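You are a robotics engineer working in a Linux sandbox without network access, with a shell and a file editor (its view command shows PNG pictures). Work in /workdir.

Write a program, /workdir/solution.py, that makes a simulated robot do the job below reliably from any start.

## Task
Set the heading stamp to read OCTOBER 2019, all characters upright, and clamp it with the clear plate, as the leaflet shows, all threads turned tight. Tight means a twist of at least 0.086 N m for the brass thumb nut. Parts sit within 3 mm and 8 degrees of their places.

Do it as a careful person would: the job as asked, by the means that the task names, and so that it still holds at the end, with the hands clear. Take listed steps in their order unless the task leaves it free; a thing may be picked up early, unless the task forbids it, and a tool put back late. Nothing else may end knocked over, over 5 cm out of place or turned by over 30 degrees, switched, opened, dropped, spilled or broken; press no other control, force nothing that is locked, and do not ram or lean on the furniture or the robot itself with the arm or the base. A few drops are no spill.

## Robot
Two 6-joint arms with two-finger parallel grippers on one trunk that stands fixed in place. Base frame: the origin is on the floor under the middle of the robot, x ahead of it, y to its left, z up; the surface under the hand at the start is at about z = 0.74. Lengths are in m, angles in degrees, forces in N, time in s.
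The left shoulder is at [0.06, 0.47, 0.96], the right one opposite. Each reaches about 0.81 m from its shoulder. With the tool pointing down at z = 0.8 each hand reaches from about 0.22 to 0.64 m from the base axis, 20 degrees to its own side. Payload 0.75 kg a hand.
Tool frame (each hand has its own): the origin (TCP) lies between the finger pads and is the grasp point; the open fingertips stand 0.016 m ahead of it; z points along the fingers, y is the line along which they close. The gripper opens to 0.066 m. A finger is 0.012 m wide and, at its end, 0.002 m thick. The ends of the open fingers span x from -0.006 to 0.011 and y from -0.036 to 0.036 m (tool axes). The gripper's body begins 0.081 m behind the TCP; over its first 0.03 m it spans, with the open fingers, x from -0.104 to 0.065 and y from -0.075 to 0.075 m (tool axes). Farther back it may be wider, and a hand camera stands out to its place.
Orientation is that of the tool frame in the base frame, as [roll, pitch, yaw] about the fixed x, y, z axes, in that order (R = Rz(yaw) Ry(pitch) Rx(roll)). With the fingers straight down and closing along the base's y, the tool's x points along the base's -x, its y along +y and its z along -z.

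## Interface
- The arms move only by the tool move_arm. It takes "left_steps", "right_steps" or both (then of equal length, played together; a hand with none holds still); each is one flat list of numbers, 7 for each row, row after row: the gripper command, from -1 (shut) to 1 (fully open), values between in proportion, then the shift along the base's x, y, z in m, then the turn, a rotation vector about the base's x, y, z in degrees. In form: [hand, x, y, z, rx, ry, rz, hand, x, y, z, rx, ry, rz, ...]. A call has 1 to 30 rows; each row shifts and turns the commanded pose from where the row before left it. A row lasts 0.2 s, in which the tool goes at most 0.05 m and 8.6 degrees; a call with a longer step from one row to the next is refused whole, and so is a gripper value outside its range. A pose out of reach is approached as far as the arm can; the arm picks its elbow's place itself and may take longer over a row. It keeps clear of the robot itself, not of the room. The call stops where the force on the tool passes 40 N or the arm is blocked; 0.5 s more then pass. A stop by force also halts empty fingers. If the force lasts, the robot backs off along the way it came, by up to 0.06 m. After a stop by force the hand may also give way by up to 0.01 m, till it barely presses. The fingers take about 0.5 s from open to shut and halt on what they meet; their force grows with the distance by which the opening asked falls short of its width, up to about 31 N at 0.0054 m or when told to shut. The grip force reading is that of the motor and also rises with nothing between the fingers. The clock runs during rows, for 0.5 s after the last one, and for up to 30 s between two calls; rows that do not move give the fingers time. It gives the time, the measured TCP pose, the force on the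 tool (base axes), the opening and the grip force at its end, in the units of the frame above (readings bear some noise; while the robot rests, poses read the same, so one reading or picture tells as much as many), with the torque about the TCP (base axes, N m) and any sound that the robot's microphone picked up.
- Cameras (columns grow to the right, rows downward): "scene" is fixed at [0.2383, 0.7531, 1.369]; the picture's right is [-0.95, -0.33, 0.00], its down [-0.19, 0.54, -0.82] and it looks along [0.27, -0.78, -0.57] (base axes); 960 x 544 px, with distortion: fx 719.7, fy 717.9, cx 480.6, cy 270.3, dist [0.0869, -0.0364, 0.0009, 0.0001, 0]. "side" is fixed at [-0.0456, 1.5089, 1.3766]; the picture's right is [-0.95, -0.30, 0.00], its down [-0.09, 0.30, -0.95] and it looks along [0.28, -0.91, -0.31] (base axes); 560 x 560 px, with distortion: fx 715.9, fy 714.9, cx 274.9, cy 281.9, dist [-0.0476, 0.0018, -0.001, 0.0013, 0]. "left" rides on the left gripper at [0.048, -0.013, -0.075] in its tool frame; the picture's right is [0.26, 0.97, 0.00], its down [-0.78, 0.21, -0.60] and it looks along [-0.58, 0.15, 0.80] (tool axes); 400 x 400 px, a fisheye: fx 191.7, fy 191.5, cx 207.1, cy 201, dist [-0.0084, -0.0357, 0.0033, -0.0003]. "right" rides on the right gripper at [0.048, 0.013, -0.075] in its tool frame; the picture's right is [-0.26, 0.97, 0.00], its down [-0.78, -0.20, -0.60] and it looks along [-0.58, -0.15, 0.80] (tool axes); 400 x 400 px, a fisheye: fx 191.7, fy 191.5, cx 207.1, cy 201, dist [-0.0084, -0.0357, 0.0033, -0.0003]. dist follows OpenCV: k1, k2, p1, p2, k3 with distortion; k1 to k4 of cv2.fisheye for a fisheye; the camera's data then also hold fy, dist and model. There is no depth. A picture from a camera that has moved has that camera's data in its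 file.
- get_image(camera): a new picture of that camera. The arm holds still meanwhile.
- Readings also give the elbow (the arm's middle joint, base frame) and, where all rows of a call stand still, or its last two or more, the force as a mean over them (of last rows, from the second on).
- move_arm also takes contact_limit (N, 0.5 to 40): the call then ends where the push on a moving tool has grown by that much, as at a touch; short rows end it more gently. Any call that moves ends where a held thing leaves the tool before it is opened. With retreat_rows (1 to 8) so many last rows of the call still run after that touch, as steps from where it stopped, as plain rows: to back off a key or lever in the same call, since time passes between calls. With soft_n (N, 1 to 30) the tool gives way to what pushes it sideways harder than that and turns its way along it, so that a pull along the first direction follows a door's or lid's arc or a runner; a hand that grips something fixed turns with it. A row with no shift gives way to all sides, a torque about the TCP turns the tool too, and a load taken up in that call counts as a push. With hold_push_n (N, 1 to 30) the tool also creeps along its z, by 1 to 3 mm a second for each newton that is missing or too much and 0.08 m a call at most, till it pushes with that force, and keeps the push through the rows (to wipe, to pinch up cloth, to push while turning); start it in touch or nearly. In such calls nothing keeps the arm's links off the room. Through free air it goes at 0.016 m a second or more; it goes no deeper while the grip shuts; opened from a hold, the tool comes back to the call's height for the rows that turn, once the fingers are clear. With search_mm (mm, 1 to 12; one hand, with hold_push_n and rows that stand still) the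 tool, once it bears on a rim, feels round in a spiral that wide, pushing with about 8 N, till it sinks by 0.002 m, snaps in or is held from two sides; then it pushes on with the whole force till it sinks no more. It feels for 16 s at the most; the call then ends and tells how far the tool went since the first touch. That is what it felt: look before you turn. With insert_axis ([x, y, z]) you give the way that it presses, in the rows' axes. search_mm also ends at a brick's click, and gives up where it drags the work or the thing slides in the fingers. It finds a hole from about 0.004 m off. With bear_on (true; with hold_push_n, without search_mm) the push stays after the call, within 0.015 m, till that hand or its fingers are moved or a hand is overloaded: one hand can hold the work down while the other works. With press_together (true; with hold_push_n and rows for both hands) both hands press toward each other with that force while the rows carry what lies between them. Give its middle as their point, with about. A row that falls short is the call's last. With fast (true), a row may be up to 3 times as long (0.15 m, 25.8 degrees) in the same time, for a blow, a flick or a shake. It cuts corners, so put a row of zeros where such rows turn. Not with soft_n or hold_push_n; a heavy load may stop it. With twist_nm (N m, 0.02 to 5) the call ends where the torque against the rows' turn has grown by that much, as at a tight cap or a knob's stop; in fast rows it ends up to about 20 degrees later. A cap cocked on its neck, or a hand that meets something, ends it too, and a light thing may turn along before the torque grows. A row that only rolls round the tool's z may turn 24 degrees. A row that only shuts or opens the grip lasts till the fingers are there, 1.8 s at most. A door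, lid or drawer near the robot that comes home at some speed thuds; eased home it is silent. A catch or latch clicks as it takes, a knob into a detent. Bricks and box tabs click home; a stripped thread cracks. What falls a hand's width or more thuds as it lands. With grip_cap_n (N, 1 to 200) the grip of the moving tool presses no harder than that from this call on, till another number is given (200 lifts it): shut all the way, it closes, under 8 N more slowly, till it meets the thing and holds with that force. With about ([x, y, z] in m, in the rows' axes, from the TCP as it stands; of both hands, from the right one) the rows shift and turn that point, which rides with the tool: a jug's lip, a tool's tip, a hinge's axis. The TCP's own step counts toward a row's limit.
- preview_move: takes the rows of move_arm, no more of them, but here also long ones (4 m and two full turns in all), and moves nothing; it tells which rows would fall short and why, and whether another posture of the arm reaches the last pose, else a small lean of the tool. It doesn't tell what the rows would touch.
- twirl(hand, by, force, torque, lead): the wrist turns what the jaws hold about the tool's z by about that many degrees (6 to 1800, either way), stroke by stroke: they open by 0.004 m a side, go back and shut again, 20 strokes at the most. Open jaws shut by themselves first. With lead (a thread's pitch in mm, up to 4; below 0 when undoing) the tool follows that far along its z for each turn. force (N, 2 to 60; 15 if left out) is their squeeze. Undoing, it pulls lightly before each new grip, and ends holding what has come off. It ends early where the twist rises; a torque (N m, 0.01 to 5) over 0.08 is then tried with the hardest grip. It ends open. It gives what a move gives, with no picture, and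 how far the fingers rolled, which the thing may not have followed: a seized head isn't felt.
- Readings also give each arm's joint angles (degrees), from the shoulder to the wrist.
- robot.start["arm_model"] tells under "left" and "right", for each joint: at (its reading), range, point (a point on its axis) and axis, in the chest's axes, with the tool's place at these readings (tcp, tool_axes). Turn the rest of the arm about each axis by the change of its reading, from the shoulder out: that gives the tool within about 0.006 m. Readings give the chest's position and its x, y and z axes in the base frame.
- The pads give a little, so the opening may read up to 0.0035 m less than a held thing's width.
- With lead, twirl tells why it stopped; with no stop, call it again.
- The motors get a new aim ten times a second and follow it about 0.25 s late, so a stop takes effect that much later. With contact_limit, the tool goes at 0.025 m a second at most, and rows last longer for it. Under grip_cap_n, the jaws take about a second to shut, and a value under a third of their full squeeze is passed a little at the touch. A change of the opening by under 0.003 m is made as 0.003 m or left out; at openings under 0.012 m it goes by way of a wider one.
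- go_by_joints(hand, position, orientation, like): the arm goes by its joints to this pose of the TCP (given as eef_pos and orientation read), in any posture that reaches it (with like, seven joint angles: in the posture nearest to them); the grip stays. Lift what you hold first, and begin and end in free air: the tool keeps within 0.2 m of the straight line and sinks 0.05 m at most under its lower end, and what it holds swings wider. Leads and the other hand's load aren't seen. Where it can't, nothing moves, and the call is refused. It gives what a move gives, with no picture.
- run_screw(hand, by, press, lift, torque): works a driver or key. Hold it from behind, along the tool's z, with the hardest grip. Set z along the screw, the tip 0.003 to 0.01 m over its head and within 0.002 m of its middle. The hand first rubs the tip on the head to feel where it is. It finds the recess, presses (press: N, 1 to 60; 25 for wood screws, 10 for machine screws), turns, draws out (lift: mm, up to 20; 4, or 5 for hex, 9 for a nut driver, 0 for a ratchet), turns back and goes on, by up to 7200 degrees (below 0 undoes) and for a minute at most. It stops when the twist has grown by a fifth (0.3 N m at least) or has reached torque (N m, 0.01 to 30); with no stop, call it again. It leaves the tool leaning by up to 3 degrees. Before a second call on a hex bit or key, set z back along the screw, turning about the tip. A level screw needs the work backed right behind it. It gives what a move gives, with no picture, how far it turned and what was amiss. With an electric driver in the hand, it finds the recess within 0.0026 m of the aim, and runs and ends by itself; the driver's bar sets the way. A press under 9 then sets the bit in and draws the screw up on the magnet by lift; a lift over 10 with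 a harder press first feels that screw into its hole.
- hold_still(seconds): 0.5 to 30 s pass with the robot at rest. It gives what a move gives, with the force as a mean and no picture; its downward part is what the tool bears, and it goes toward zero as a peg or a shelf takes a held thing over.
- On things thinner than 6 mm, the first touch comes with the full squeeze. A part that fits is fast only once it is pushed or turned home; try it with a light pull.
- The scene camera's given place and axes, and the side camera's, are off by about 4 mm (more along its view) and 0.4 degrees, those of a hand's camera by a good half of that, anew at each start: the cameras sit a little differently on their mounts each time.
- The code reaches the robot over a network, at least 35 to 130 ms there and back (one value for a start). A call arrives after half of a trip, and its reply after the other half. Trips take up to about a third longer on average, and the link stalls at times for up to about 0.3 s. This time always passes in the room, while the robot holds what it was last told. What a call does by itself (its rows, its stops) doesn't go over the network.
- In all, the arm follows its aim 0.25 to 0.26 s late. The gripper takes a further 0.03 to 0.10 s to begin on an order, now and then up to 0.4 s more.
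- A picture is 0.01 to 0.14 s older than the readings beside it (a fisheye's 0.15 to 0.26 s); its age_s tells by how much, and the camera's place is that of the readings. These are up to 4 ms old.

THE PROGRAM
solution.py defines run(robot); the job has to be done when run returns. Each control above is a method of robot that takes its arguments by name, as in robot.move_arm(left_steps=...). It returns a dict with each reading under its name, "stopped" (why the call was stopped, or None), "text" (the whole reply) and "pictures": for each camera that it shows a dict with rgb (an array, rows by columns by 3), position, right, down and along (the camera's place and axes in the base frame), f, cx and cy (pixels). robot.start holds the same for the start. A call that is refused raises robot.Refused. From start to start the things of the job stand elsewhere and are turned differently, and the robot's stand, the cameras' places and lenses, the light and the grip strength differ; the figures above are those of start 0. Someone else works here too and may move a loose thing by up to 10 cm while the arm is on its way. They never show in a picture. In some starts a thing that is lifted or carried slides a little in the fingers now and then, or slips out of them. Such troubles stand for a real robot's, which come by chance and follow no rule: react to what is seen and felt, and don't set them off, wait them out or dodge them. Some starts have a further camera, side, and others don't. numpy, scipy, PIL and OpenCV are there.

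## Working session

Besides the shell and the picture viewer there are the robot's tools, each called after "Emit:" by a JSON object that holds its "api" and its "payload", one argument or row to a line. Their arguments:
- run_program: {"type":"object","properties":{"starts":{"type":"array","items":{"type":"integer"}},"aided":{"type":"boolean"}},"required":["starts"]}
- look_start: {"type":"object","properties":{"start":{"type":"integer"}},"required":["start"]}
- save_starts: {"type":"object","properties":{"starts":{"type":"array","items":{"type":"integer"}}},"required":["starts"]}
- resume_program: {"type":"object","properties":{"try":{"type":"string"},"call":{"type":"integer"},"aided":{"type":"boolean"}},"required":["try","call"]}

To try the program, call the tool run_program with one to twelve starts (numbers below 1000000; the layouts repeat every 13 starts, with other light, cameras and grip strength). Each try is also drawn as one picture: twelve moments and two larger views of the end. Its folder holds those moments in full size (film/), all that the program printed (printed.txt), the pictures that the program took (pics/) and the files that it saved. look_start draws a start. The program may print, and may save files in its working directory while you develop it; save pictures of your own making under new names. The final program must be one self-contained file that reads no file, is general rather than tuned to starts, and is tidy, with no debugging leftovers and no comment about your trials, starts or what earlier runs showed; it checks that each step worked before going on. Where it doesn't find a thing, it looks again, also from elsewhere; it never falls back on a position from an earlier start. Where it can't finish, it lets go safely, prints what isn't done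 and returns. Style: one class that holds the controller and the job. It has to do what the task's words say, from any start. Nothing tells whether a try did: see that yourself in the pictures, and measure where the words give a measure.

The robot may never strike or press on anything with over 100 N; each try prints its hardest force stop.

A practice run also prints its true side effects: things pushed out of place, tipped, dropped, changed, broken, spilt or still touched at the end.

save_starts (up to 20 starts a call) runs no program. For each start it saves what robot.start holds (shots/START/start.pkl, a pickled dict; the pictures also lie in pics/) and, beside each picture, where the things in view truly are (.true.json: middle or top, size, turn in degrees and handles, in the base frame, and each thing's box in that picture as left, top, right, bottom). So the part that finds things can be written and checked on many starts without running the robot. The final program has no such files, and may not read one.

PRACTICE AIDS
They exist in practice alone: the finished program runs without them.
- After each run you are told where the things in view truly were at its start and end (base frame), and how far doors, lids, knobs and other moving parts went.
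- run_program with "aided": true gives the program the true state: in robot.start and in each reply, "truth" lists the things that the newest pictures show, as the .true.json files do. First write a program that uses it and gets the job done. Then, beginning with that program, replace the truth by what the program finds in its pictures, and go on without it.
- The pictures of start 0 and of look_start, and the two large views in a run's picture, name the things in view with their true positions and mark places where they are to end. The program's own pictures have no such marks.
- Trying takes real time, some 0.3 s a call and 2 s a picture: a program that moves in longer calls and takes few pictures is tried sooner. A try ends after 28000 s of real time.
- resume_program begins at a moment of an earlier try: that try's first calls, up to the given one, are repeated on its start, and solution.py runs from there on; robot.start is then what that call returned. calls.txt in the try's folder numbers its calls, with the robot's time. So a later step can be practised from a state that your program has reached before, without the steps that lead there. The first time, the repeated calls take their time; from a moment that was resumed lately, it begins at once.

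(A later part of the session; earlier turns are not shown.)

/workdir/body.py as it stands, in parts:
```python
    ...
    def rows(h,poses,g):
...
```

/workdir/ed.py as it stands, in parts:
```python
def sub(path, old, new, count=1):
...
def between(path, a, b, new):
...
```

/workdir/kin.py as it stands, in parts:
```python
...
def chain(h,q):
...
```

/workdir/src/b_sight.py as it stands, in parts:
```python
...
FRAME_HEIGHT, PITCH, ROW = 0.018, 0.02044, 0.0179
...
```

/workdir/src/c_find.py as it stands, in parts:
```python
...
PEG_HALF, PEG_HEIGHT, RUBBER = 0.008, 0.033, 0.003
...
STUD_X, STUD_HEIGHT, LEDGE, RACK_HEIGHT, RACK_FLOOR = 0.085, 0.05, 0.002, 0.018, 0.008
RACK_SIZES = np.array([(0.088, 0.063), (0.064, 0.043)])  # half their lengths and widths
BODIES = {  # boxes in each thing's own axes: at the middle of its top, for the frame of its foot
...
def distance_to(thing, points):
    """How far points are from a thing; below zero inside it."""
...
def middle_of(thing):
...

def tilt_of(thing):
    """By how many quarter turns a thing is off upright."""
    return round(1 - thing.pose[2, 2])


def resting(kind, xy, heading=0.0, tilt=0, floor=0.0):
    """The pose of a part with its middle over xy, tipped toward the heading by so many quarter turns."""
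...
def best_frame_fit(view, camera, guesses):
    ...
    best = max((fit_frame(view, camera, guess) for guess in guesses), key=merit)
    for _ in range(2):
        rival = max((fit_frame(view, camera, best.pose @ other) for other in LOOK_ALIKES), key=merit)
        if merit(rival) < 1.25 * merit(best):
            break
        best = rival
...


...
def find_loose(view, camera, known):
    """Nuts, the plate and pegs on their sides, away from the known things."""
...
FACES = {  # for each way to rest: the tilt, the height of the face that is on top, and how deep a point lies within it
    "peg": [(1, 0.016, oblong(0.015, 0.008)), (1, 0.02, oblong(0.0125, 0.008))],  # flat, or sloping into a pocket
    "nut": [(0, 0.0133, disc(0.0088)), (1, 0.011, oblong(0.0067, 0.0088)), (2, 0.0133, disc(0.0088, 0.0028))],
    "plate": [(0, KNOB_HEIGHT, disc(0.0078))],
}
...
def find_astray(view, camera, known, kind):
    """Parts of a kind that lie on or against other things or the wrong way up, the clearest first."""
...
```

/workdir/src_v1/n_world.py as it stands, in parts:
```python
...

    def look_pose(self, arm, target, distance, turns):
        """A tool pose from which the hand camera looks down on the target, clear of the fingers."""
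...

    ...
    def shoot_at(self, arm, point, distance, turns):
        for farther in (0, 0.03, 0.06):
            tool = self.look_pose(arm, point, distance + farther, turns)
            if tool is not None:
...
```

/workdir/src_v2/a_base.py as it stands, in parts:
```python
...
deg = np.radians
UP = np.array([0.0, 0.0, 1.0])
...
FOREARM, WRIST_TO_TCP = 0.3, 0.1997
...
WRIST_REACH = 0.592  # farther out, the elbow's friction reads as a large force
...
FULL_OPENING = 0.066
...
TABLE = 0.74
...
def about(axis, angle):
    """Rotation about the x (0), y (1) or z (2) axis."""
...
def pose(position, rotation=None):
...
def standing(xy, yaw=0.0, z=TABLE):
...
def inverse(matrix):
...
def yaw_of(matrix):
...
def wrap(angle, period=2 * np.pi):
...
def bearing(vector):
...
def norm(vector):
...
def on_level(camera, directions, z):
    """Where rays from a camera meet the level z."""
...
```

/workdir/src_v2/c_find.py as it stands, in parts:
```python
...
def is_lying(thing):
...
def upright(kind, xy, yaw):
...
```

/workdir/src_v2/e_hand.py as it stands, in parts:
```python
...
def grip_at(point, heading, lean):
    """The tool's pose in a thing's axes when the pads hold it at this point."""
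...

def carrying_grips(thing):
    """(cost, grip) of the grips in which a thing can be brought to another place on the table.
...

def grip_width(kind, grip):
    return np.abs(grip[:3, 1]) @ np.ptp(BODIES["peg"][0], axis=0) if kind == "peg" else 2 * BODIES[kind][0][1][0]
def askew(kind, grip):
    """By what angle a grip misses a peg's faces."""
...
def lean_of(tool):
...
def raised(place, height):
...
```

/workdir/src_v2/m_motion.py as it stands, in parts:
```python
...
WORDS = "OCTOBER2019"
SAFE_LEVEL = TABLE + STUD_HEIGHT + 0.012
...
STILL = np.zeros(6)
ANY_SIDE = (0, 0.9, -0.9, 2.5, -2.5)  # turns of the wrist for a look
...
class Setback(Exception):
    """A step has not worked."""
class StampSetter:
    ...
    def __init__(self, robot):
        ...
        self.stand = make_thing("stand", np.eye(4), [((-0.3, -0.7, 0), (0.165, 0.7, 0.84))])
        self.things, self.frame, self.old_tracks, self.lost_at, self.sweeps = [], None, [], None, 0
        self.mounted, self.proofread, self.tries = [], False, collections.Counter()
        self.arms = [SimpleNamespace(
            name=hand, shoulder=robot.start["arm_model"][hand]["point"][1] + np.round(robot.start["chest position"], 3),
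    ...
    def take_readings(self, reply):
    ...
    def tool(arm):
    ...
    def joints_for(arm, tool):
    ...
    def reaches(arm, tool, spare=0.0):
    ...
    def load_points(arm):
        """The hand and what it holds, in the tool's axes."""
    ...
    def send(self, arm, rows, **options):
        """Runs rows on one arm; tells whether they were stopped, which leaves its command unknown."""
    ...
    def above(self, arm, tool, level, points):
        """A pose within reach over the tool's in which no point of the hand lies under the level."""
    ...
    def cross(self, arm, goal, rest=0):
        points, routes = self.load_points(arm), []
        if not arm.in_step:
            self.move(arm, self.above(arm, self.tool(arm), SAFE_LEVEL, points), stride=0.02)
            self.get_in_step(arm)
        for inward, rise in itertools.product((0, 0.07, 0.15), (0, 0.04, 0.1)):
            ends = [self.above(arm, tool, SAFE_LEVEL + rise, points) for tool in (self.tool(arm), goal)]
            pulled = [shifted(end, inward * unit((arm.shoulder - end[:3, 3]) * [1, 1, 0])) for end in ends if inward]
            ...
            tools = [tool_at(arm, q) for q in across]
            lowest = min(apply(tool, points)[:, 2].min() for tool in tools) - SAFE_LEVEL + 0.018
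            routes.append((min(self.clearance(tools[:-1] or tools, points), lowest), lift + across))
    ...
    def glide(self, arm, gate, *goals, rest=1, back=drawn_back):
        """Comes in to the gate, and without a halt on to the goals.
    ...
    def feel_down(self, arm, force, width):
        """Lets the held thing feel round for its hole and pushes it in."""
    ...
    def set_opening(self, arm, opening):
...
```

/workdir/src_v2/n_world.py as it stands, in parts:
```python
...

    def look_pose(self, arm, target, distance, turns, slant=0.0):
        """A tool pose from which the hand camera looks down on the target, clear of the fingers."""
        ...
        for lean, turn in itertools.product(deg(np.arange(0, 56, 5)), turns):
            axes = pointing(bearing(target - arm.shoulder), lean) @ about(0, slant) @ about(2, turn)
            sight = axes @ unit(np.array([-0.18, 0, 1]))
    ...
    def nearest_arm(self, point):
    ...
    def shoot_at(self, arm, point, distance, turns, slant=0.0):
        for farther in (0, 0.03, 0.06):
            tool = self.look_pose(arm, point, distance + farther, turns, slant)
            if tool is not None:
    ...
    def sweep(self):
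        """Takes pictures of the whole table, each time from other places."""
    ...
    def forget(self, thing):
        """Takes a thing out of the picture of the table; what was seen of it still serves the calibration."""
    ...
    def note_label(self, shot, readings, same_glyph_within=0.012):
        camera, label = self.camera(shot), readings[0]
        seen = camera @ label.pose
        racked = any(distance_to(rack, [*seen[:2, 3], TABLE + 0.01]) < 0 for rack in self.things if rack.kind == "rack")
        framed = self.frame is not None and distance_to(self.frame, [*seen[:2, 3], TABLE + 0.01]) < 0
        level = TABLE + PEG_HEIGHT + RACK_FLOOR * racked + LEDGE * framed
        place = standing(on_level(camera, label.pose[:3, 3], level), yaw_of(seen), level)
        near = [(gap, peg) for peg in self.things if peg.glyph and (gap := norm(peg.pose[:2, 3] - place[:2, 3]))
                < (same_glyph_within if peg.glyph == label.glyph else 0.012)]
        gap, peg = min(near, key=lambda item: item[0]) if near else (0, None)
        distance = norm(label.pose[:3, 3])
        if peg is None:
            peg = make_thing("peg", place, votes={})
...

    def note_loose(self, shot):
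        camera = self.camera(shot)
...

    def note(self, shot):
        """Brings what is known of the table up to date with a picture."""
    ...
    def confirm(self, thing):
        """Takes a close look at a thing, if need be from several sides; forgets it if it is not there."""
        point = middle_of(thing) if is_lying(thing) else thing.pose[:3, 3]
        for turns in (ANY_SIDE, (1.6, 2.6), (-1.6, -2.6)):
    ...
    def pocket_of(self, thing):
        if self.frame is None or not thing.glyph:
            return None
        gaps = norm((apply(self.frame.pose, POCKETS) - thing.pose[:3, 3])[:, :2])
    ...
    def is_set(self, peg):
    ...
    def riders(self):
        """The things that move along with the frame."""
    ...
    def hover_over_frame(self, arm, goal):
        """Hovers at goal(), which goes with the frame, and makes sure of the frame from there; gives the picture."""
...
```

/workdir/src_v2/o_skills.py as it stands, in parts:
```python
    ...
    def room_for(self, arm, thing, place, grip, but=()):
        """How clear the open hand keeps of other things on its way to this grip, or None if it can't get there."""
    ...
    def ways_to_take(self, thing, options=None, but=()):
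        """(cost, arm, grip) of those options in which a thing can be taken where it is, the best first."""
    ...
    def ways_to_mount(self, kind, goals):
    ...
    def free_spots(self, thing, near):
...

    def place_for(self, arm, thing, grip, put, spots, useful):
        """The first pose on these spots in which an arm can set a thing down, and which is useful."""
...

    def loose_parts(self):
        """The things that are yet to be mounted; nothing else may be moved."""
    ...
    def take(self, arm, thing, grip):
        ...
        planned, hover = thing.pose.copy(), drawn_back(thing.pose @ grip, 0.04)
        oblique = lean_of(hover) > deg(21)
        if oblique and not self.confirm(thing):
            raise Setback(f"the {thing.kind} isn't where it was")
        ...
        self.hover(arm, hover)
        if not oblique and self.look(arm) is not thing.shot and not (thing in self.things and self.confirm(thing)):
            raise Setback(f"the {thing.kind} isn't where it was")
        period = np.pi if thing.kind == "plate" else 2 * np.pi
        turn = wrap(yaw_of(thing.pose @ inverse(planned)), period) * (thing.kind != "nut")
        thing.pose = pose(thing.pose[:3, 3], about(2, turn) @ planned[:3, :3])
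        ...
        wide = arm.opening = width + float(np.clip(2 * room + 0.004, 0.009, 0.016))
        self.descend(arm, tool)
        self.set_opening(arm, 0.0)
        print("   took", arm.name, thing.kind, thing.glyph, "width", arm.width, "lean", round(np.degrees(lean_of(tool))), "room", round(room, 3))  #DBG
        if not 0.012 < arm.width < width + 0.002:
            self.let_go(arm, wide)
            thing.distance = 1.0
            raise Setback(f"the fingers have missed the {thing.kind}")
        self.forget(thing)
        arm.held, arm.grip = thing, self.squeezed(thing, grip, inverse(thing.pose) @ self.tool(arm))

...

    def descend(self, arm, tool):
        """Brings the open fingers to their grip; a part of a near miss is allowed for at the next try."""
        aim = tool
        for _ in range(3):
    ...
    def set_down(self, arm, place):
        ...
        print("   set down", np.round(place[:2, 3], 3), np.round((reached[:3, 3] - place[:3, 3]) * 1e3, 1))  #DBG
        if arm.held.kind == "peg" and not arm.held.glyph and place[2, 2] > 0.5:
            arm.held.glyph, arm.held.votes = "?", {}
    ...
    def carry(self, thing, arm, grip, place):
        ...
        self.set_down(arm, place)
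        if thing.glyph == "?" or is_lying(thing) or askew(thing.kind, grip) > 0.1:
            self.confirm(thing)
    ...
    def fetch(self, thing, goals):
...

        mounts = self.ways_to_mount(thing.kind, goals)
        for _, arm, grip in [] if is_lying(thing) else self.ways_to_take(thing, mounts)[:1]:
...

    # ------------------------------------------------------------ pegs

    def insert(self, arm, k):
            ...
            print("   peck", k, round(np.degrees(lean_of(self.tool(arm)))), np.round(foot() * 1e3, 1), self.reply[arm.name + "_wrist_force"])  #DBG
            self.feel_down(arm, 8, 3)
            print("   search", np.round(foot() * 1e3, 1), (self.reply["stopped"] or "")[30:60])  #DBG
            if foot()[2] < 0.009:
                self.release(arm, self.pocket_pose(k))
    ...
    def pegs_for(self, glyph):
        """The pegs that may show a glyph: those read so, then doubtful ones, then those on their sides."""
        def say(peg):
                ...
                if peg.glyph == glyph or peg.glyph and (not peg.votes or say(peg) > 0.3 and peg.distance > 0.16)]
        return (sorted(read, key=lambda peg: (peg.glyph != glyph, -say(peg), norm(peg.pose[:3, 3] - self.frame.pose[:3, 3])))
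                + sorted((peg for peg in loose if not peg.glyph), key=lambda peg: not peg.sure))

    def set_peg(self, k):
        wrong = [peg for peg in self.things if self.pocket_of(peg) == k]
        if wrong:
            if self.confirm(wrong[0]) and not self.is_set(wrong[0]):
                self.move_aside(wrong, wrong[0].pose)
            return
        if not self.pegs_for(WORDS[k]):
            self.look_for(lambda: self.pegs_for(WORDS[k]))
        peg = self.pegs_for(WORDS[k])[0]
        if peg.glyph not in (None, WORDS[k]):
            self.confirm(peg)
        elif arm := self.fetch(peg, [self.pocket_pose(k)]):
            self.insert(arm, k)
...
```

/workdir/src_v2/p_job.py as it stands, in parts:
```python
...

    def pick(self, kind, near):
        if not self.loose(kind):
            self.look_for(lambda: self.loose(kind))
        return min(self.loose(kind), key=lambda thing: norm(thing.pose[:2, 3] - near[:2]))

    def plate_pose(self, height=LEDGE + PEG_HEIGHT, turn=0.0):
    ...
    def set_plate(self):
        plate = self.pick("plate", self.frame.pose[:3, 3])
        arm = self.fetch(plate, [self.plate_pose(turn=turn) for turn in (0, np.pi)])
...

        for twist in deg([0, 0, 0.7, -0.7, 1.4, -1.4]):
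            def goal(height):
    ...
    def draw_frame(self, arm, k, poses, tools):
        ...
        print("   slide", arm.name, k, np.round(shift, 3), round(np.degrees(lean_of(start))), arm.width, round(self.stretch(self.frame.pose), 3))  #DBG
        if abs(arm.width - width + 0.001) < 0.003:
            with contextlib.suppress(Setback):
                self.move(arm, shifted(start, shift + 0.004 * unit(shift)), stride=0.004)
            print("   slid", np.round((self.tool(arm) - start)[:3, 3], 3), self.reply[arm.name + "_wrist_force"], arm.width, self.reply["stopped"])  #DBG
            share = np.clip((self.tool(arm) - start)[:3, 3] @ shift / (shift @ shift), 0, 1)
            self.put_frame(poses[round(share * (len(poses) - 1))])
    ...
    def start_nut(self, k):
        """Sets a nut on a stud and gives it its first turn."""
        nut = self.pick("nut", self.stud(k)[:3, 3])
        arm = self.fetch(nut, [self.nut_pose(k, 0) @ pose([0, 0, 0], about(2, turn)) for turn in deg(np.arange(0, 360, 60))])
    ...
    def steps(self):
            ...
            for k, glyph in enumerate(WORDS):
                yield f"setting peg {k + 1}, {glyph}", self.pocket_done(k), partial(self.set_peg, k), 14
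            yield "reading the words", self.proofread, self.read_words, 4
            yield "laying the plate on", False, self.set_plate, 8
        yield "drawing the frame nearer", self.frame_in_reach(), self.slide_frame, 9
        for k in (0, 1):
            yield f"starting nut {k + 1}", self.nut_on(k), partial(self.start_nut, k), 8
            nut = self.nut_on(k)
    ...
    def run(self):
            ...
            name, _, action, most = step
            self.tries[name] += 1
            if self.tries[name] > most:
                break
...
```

```bash
cd /workdir && python3 - <<'E'
from ed import *
sub('c_find.py','''def tilt_of(thing):
    """By how many quarter turns a thing is off upright."""
    return round(1 - thing.pose[2, 2])
''','''def tilt_of(place):
    """By how many quarter turns a pose is off upright."""
    return round(1 - place[2, 2])
''')
open('src/c_find.py','a').write('''

def lined_up(found, before):
    """A stray's pose, turned about its middle as near to an earlier one as its looks allow."""
    turn, middle = yaw_of(before @ inverse(found.pose)), middle_of(found)
    if found.kind != "nut" or tilt_of(found.pose) == 1:
        turn -= wrap(turn, np.pi)
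    return pose(middle, about(2, turn)) @ pose(-middle) @ found.pose
''')
between('e_hand.py','def carrying_grips','def grip_width','''def turning_grips(kind, tilt):
    """The grips in which a thing can be turned a quarter nearer to upright; the hand leans far before and after."""
    point, lean = ([-0.0015, 0, -0.013], 55) if kind == "peg" else ([-0.0012, 0, -0.001 - 0.004 * tilt], 52.5)
    lean = deg(lean + 90 * (tilt - 1))
    return [grip_at(point, 0, lean), grip_at(point, np.pi, -lean + deg(15))]


def carrying_grips(thing):
    """(cost, grip) of the grips in which a thing can be brought to another place on the table.

    Grips that miss a peg's faces or take only its top cost more; they serve at the end of the reach.
    """
    headings, leans, tilt = deg(np.arange(0, 360, 7.5)), deg(np.r_[-30:0:10, 0:56:5]), tilt_of(thing.pose)
    if tilt:
        table = inverse(resting(thing.kind, (0, 0), 0, tilt))
        grips = [(0, table @ grip_at((TABLE + 0.0095) * UP, heading, lean))
                 for heading in headings[::2 if thing.kind == "peg" else 12] for lean in leans]
    else:
        depth = {"peg": 0.011, "nut": 0.006, "plate": 0.009}[thing.kind]
        grips = [(cost, grip_at(about(2, heading) @ point, heading, lean)) for heading in headings for lean in leans
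                 for cost, point in [(0, -depth * UP)] + [(0.25, [-0.003, 0, -0.006])] * int(lean > deg(32))]
    return [(cost + 2 * askew(thing.kind, grip), grip) for cost, grip in grips]


''')
sub('m_motion.py','''        self.things, self.frame, self.old_tracks, self.lost_at, self.sweeps = [], None, [], None, 0
        self.mounted, self.proofread, self.tries = [], False, collections.Counter()
''','''        self.things, self.frame, self.old_tracks, self.sweeps = [], None, [], 0
        self.mounted, self.proofread, self.tries = [], False, collections.Counter()
        self.missing, self.lost_at = None, None  # the kind of part that is being sought, and where it was last
''')
sub('m_motion.py','''        points, routes = self.load_points(arm), []
''','''        points, routes = self.load_points(arm), []
        level = SAFE_LEVEL + (0.03 if arm.held and arm.held.astray else 0)  # a stray may hang askew
''')
sub('m_motion.py','self.above(arm, self.tool(arm), SAFE_LEVEL, points)','self.above(arm, self.tool(arm), level, points)')
sub('m_motion.py','self.above(arm, tool, SAFE_LEVEL + rise, points)','self.above(arm, tool, level + rise, points)')
sub('m_motion.py','for tool in tools) - SAFE_LEVEL + 0.018','for tool in tools) - level + 0.018')
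# ---- world
sub('n_world.py','''    def look_pose(self, arm, target, distance, turns, slant=0.0):''','''    def look_pose(self, arm, target, distance, turns):''')
sub('n_world.py',' @ about(0, slant) @ about(2, turn)',' @ about(2, turn)')
sub('n_world.py','distance, turns, slant=0.0):','distance, turns):')
sub('n_world.py','distance + farther, turns, slant)','distance + farther, turns)')
sub('n_world.py','''        seen = camera @ label.pose
''','''        seen, distance = camera @ label.pose, norm(label.pose[:3, 3])
''')
sub('n_world.py','''        place = standing(on_level(camera, label.pose[:3, 3], level), yaw_of(seen), level)
''','''        if (racked or framed) and distance < 0.16 and seen[2, 3] > ON_TOP - 0.004:
            level = ON_TOP
        place = standing(on_level(camera, label.pose[:3, 3], level), yaw_of(seen), level)
''')
sub('n_world.py','''        distance = norm(label.pose[:3, 3])
        if peg is None''','''        if peg is None''')
sub('c_find.py','''RACK_SIZES =''','''ON_TOP = TABLE + RACK_HEIGHT + PEG_HEIGHT  # the label of a peg that stands on a rack or the frame, not in a pocket
RACK_SIZES =''')
between('n_world.py','    def note_loose','    def note(self','''    def loose_in(self, shot):
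        """The parts that a picture shows, but for standing pegs; strays count while a part is missing."""
        camera = self.camera(shot)
        fixed = [thing for thing in self.things if thing.glyph or thing.kind not in FACES]
        parts = find_loose(shot.view, camera, fixed)
        if self.missing:
            known = [thing for thing in self.things if thing in fixed + self.mounted or thing.kind != self.missing]
            parts += [stray for stray in find_astray(shot.view, camera, known, self.missing) if not any(
                tilt_of(part.pose) == tilt_of(stray.pose) and distance_to(part, middle_of(stray)) < 0.005 for part in parts)]
        return parts

    def note_loose(self, shot):
        for found in self.loose_in(shot):
            found.distance, found.shot = norm(found.pose[:3, 3] - self.camera(shot)[:3, 3]) + 0.1 * (not found.sure), shot
            same = [thing for thing in self.things if thing.kind == found.kind and not thing.glyph
                    and norm((middle_of(thing) - middle_of(found))[:2]) < (0.05 if found.kind == "plate" else 0.016)]
            if not same:
                self.things.append(found)
            elif found.distance < max(0.18, same[0].distance):
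                if found.astray and tilt_of(found.pose) == tilt_of(same[0].pose):
                    found.pose = lined_up(found, same[0].pose)
                vars(same[0]).update(vars(found))
            else:
                same[0].shot = shot
            if self.missing: print("   loose", found.kind, found.astray, found.sure, tilt_of(found.pose), np.round(middle_of(found), 3), round(np.degrees(bearing(found.pose[:3, 2]))), round(found.distance, 2), bool(same))  #DBG

''')
sub('n_world.py','point = middle_of(thing) if is_lying(thing) else thing.pose[:3, 3]','point = middle_of(thing) if tilt_of(thing.pose) else thing.pose[:3, 3]')
sub('n_world.py','''        if self.frame is None or not thing.glyph:
            return None''','''        if self.frame is None or not thing.glyph or thing.pose[2, 3] > ON_TOP - 0.004:
            return None''')
# ---- skills
between('o_skills.py','    def place_for','    def loose_parts','''    def place_for(self, arm, thing, grip, tilt, spots, useful):
        """The first pose of this tilt on these spots in which an arm can set a thing down, and which is useful."""
        lean = lean_of(resting(thing.kind, (0, 0), 0, tilt) @ grip)
        spots = spots[norm(spots[:, :2] - arm.shoulder[:2]) < WRIST_REACH - 0.012 + WRIST_TO_TCP * np.sin(lean)]
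        for spot, yaw in itertools.product(spots[:200], deg(np.arange(0, 360, 30))):
            place = resting(thing.kind, spot, yaw, tilt)
            if (self.reaches(arm, place @ grip, 0.012) and abs(self.joints_for(arm, place @ grip)[3]) < 0.7 and useful(place)
                    and (self.room_for(arm, thing, place, grip) or 0) > 0.008 and self.fits_in(thing, place, 0.012)):
                return place
        return None

    def stopover(self, thing, near, useful):
        """An arm, a grip and a place on the table to bring a thing to, or None.

        Upright, the place has to be useful. A tipped thing is turned toward upright, or else laid where that can be done;
        so is a stray peg, whose ends are not told apart.
        """
        def good(place):
            return useful(place) if not tilt_of(place) else any(
                self.reaches(arm, place @ grip, 0.04) and (self.room_for(arm, thing, place, grip) or 0) > 0.008
                for arm in self.arms for grip in turning_grips(thing.kind, tilt_of(place)))

        spots, tilt = self.free_spots(thing, near), tilt_of(thing.pose)
        choices = [(tilt, good, self.ways_to_take(thing))]
        if tilt and not (thing.astray and thing.kind == "peg"):
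            ways = self.ways_to_take(thing, list(itertools.product([0], self.arms, turning_grips(thing.kind, tilt))))
            choices[:0] = [(tilt - 1, good, ways), (tilt - 1, lambda place: True, ways)]
        for new_tilt, test, ways in choices:
            for _, arm, grip in ways[:10]:
                place = self.place_for(arm, thing, grip, new_tilt, spots, test)
                if place is not None:
                    return arm, grip, place
        return None

''')
sub('o_skills.py','''        oblique = lean_of(hover) > deg(21)
        if oblique and not self.confirm(thing):''','''        from_above = lean_of(hover) > deg(21) or thing.astray
        if from_above and not self.confirm(thing):''')
sub('o_skills.py','from_above = lean','look_first = lean'); sub('o_skills.py','if from_above and','if look_first and')
sub('o_skills.py','if not oblique and self.look','if not look_first and self.look')
sub('o_skills.py','''        period = np.pi if thing.kind == "plate" else 2 * np.pi
''','''        period, tipped = np.pi if thing.kind == "plate" else 2 * np.pi, tilt_of(thing.pose) != tilt_of(planned)
        if tipped:
            raise Setback(f"the {thing.kind} doesn't rest as it seemed to")
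''')
sub('o_skills.py','''        period, tipped = np.pi if thing.kind == "plate" else 2 * np.pi, tilt_of(thing.pose) != tilt_of(planned)
        if tipped:
            raise Setback(f"the {thing.kind} doesn't rest as it seemed to")
''','''        if tilt_of(thing.pose) != tilt_of(planned):
            raise Setback(f"the {thing.kind} doesn't rest as it seemed to")
        period = np.pi if thing.kind == "plate" else 2 * np.pi
''')
sub('o_skills.py','''        self.descend(arm, tool)
        self.set_opening(arm, 0.0)
''','''        if higher := self.descend(arm, tool, 0.03 * (thing.kind == "plate")):
            thing.pose, thing.astray = raised(thing.pose, higher - 0.005), True
        self.set_opening(arm, 0.0)
''')
sub('o_skills.py','''            thing.distance = 1.0
            raise Setback(f"the fingers have missed''','''            thing.distance = 1.0
            if thing.astray:
                self.forget(thing)
            raise Setback(f"the fingers have missed''')
sub('o_skills.py','''    def descend(self, arm, tool):
        """Brings the open fingers to their grip; a part of a near miss is allowed for at the next try."""
''','''    def descend(self, arm, tool, slack=0.0):
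        """Brings the open fingers to their grip; a part of a near miss is allowed for at the next try.

        They may come to bear on something higher by up to the slack; gives by how much.
        """
''')
sub('o_skills.py','''< 0.003:
                return
            aim''','''< 0.003:
                return 0.0
            if 0.006 < miss[2] < slack:
                return miss[2]
            aim''')
sub('o_skills.py','if arm.held.kind == "peg" and not arm.held.glyph and place[2, 2] > 0.5:','if arm.held.kind == "peg" and not arm.held.glyph and not tilt_of(place):')
sub('o_skills.py','if thing.glyph == "?" or is_lying(thing) or askew(thing.kind, grip) > 0.1:','if thing.glyph == "?" or thing.astray or tilt_of(place) or askew(thing.kind, grip) > 0.1:')
between('o_skills.py','        mounts = self.ways_to_mount(thing.kind, goals)','    # ------------------------------------------------------------ pegs','''        mounts, awkward = self.ways_to_mount(thing.kind, goals), thing.astray or tilt_of(thing.pose)
        for _, arm, grip in [] if awkward else self.ways_to_take(thing, mounts)[:1]:
            self.take(arm, thing, grip)
            return self.empty_hand(arm) if thing.astray else arm
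        if not awkward or self.confirm(thing):
            plan = self.stopover(thing, goals[0][:3, 3], mountable)
            if plan:
                self.carry(thing, *plan)
            else:
                self.move_aside(self.blockers(thing), thing.pose)
        return None

    def empty_hand(self, arm):
        """Sets down on the open table what the hand still holds, or notes where it has lost it."""
        thing, here = arm.held, self.tool(arm)[:3, 3]
        self.set_opening(arm, 0.0)
        if arm.width < 0.004:
            arm.held, self.lost_at = None, here
            return
        place = self.place_for(arm, thing, arm.grip, tilt_of(thing.pose), self.free_spots(thing, here), lambda place: True)
        if place is None:
            raise Setback(f"there is no room to set the {thing.kind} down")
        self.set_down(arm, place)
        self.confirm(thing)

    def look_for(self, kind, found):
        """Looks round where a part was last missed, then all over the table, till found() says so."""
        shifts = [] if self.lost_at is None else [(0, 0), (-0.08, 0), (0, 0.09), (0.08, 0), (0, -0.09)]
        points = [np.r_[self.lost_at[:2] + shift, TABLE + 0.02] for shift in shifts]
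        ring = (self.shoot_at(self.nearest_arm(point), point, 0.2, ANY_SIDE) for point in points)
        self.missing = kind
        for shot in filter(None, itertools.chain(ring, self.sweep())):
            self.note(shot)
            for stray in [thing for thing in self.things if thing.astray and thing.shot is shot]:
                self.confirm(stray)
            if found():
                return
        self.lost_at = None
        raise Setback(f"a {kind} can't be found")

''')
sub('o_skills.py','''        for _ in range(2):
            self.hover_over_frame(arm, lambda: goal(gate + 0.003))
            self.glide(arm, goal(gate), goal(0.01), back=raised)
''','''        for lowest, width in ((0.01, 3), (FRAME_HEIGHT - 0.002, 4)):
            self.hover_over_frame(arm, lambda: goal(gate + 0.003))
            self.glide(arm, goal(gate), goal(lowest), back=raised)
''')
sub('o_skills.py','self.feel_down(arm, 8, 3)','self.feel_down(arm, 8, width)')
sub('o_skills.py','if foot()[2] < 0.009:','if foot()[2] < 0.009 and norm(foot()[:2]) < 0.005:')
between('o_skills.py','    def set_peg','        peg = self.pegs_for(WORDS[k])[0]','''    def set_peg(self, k):
        def enough():
            return len(self.pegs_for(WORDS[k])) >= sum(not self.pocket_done(j) for j in places)

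        places = [j for j, glyph in enumerate(WORDS) if glyph == WORDS[k]]
        for peg in [thing for thing in self.riders() if thing.kind == "peg" and not self.is_set(thing)][:1]:
            if self.confirm(peg) and not self.is_set(peg):
                self.move_aside([peg], peg.pose)
            return
        if not enough():
            return self.look_for("peg", enough)
''')
sub('o_skills.py','''"""The pegs that may show a glyph: those read so, then doubtful ones, then those on their sides."""''','''"""The pegs that may show a glyph: strays, those read so, doubtful ones, then those on their sides."""''')
sub('o_skills.py','''        return (sorted(read, key=lambda peg: (peg.glyph != glyph, -say(peg), norm(peg.pose[:3, 3] - self.frame.pose[:3, 3])))
                + sorted((peg for peg in loose if not peg.glyph), key=lambda peg: not peg.sure))
''','''        read.sort(key=lambda peg: (peg.glyph != glyph, -say(peg), norm(peg.pose[:3, 3] - self.frame.pose[:3, 3])))
        unread = sorted((peg for peg in loose if not peg.glyph), key=lambda peg: not peg.sure)
        return sorted(read + unread, key=lambda peg: not peg.astray)
''')
# ---- job
sub('p_job.py','''    def pick(self, kind, near):
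        if not self.loose(kind):
            self.look_for(lambda: self.loose(kind))
        return min(self.loose(kind), key=lambda thing: norm(thing.pose[:2, 3] - near[:2]))
''','''    def pick(self, kind, left, near):
        """The next part of a kind, once all that are left to be mounted have been found."""
        if len(self.loose(kind)) < left:
            self.look_for(kind, lambda: len(self.loose(kind)) >= left)
        return min(self.loose(kind), key=lambda thing: (not thing.astray, norm(thing.pose[:2, 3] - near[:2])))
''')
sub('p_job.py','self.pick("plate", self.frame','self.pick("plate", 1, self.frame')
sub('p_job.py','self.pick("nut", self.stud(k)','self.pick("nut", sum(not self.nut_on(j) for j in (0, 1)), self.stud(k)')
sub('p_job.py','for twist in deg([0, 0, 0.7, -0.7, 1.4, -1.4]):','for twist in deg([0, 0.8, -0.8]):')
sub('p_job.py','"laying the plate on", False, self.set_plate, 8','"laying the plate on", False, self.set_plate, 12')
sub('p_job.py','partial(self.start_nut, k), 8','partial(self.start_nut, k), 14')
sub('p_job.py','partial(self.set_peg, k), 14','partial(self.set_peg, k), 18')
sub('p_job.py','''            self.tries[name] += 1
''','''            if not self.tries[name]:
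                self.missing = None
            self.tries[name] += 1
''')
E
./build.sh src/z_dev.py; grep -n "is_lying\|upright(\|[ (]lying" src/[a-p]_*.py; cat cov.sh; sed -n 1,60p cover.py
```

```text
2137 solution.py
#!/bin/bash
cd /workdir; export OMP_NUM_THREADS=1 OPENBLAS_NUM_THREADS=1; N=${1:-40}
(timeout 560 python3 cover.py 0 $N > /tmp/c0.txt 2>&1 &  timeout 560 python3 cover.py $N $((2*N)) > /tmp/c1.txt 2>&1; wait)
cat /tmp/c0.txt /tmp/c1.txt > /tmp/c.txt; echo done $(grep -c Done /tmp/c.txt) of $(wc -l < /tmp/c.txt); grep -v Done /tmp/c.txt | cut -c1-150
import sys,time,builtins
src=''.join(open(f).read() for f in sorted(__import__('glob').glob('/workdir/src/[a-e]_*.py'))+sorted(__import__('glob').glob('/workdir/src/[m-p]_*.py')))
exec(compile(src,'all','exec'))
def layout(seed):
    R=np.random.default_rng(seed);U=R.uniform;T=[]
    SH=np.array([[.06,.47],[.06,-.47]])
    def pts(t): return apply(t.pose,np.vstack([box_points(b,.01) for b in t.boxes]))
    def put(make,gap,far=.74):
        for _ in range(3000):
            t=make()
            if norm(middle_of(t)[:2]-SH).min()<far and all(distance_to(o,pts(t)).min()>gap*(2 if o.kind=='leaflet' else 1) for o in T) and pts(t)[:,0].min()>.22: T.append(t);return t
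        raise ValueError
    T.append(make_thing('leaflet',standing([U(.68,.76),U(-.22,-.02)])@pose([0,0,0],about(1,deg(25))),[((0,-.24,0),(.2,.24,.31))]))
    for c,h,n,gl in(((U(.52,.56),U(.09,.21)),(.09,.064),(4,3),'NVM'),((U(.38,.52),U(-.38,-.23)),(.066,.043),(3,2),'83')):
        r=make_thing('rack',standing(c,np.pi/2),[((-h[0],-h[1],0),(*h,RACK_HEIGHT))]);T.append(r)
        for g,k in zip(gl,R.permutation(n[0]*n[1])):
            T.append(make_thing('peg',r.pose@pose([(k%n[0]-(n[0]-1)/2)*.043,(k//n[0]-(n[1]-1)/2)*.042,.041]),glyph=g,votes={(g,0):1}))
    frame=put(lambda:make_thing("frame",standing([U(.32,.53),U(-.17,.02)],U(0,7))),.02)
    put(lambda:make_thing('plate',upright('plate',[U(.31,.65),U(-.2,.1)],deg(U(60,120)))),.015,.7)
    lie=R.integers(11) if U()<.3 else -1
    for k,g in enumerate(WORDS):
        xy=lambda:[U(.27,.7),U(-.31,.36) if k<7 else U(-.49,.02)]
        if k==lie: put(lambda:make_thing('peg',lying(xy(),U(0,7)),hidden=g),.02,.68)
        else: put(lambda:make_thing('peg',upright('peg',xy(),U(0,7)),glyph=g,votes={(g,0):1},distance=.1),.02)
    for k in(0,1): put(lambda:make_thing('nut',upright('nut',[U(.27,.7),U(-.49,.02)],0)),.02,.7)
    return T,frame
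class Mock(StampSetter):
    def __init__(s,seed):
        s.robot=SimpleNamespace(Refused=KeyError);s.reply={'time_s':0}
        s.stand = make_thing("stand", np.eye(4), [((-0.3, -0.7, 0), (0.165, 0.7, 0.84))])
        while True:
            try: s.things,s.frame=layout(seed);break
            except ValueError: seed+=100000
        s.old_tracks,s.lost_at,s.sweeps,s.mounted,s.proofread,s.tries=[],None,0,[],True,collections.Counter()
        R=np.random.default_rng(seed)
        s.arms=[SimpleNamespace(name=h,shoulder=np.array([.06,y,.96]),model=MODEL_SPREAD*R.normal(size=len(MODEL_SPREAD))*.7,held=None,grip=None,parked=True,width=.016,opening=.066) for h,y in zip(HANDS,(.47,-.47))]
        s.log=[];s.moves=0
    def look_at(s,*a,**k): return None
    def confirm(s,t):
        if t.glyph=='?': t.glyph=t.hidden;t.votes={(t.glyph,0):1};t.pose=t.pose@pose([0,0,0],about(2,np.pi/2*np.random.randint(4)))
        return True
    def take(s,arm,t,grip):
        s.log.append((t.kind,t.glyph,arm.name,round(np.degrees(lean_of(t.pose@grip))),round(np.degrees(askew(t.kind,grip))),s.room_for(arm,t,t.pose,grip)))
        s.forget(t);arm.held,arm.grip=t,grip;s.moves+=1
    def set_down(s,arm,place):
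        t=arm.held
        if t.kind=='peg' and not t.glyph and place[2,2]>.5: t.glyph,t.votes='?',{}
        t.pose=place;s.things.append(t);arm.held=None
    def insert(s,arm,k): s.set_down(arm,s.pocket_pose(k))
    def recalibrate(s): pass
    def set_plate(s):
        p=s.pick('plate',s.frame.pose[:3,3]);arm=s.fetch(p,[s.plate_pose(turn=t) for t in(0,np.pi)])
        if arm: s.set_down(arm,s.plate_pose());s.mounted.append(p)
    def start_nut(s,k):
        nut=s.pick('nut',s.stud(k)[:3,3]);arm=s.fetch(nut,[s.nut_pose(k,0)@pose([0,0,0],about(2,t)) for t in deg(np.arange(0,360,60))])
        if arm: s.set_down(arm,s.nut_pose(k,SEAT));s.mounted.append(nut);nut.stud,nut.seated,nut.stops,nut.turned=k,True,2,0
    def draw_frame(s,arm,k,poses,tools): s.put_frame(poses[-1])
    def withdraw(s): pass
    def look_for(s,f): raise Setback('missing')
def draw(s,name):
```

```bash
cd /workdir && python3 - <<'E'
from ed import *
sub('o_skills.py','raised(thing.pose, higher - 0.005)','raised(thing.pose, higher + 0.006)')
E
cat > src/x_drop.py <<'E'

def experiment(s):
    R = np.random.default_rng(int(abs(s.arms[0].q.sum()) * 1e4) + 1); send = s.send; seen = set(); dropped = []
    def dropping(arm, rows, **o):
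        t = arm.held
        if t is not None and not o and len(rows) > 7 and id(t) not in seen and rows[0][2] > 0.003 and s.tool(arm)[2, 3] < 0.79 and not t.astray:
            seen.add(id(t))
            if R.random() < {'peg': 0.35, 'nut': 0.7, 'plate': 0.5}[t.kind] and dropped.count(t.kind) < {'peg': 4, 'nut': 2, 'plate': 1}[t.kind]:
                path = s.tool(arm)[:3, 3] + np.cumsum(np.array(rows)[:, :3], 0)
                near = np.min([distance_to(f, path * [1, 1, 0] + UP * (TABLE + .005)) for f in s.things if f.kind in ('rack', 'frame')], 0) < 0.02
                p = (0.15 + near)[2:] * (1 + 3 * (norm(np.array(rows)[2:, :2]) > 0.004)); k = 2 + int(R.choice(len(p), p=p / p.sum())); dropped.append(t.kind)
                use = (list(rows) + [STILL])[:k + 2][:30]
                steps = [[-1 if i < k - 1 else 2 * (arm.width + 0.007) / FULL_OPENING - 1, *r] for i, r in enumerate(use)]
                s.take_readings(s.robot.move_arm(**{arm.name + '_steps': [float(v) for r in steps for v in r]}))
                arm.command, arm.in_step, arm.parked = arm.q, False, False
                print('DROP', t.kind, t.glyph, k, len(rows), np.round(s.tool(arm)[:3, 3], 3), bool(near[k]))
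                s.reply['stopped'] = 'injected drop'
                return True
        return send(arm, rows, **o)
    s.send = dropping
    s.run()
E
./build.sh src/z_dev.py src/x_drop.py
```

```text
2158 solution.py
```

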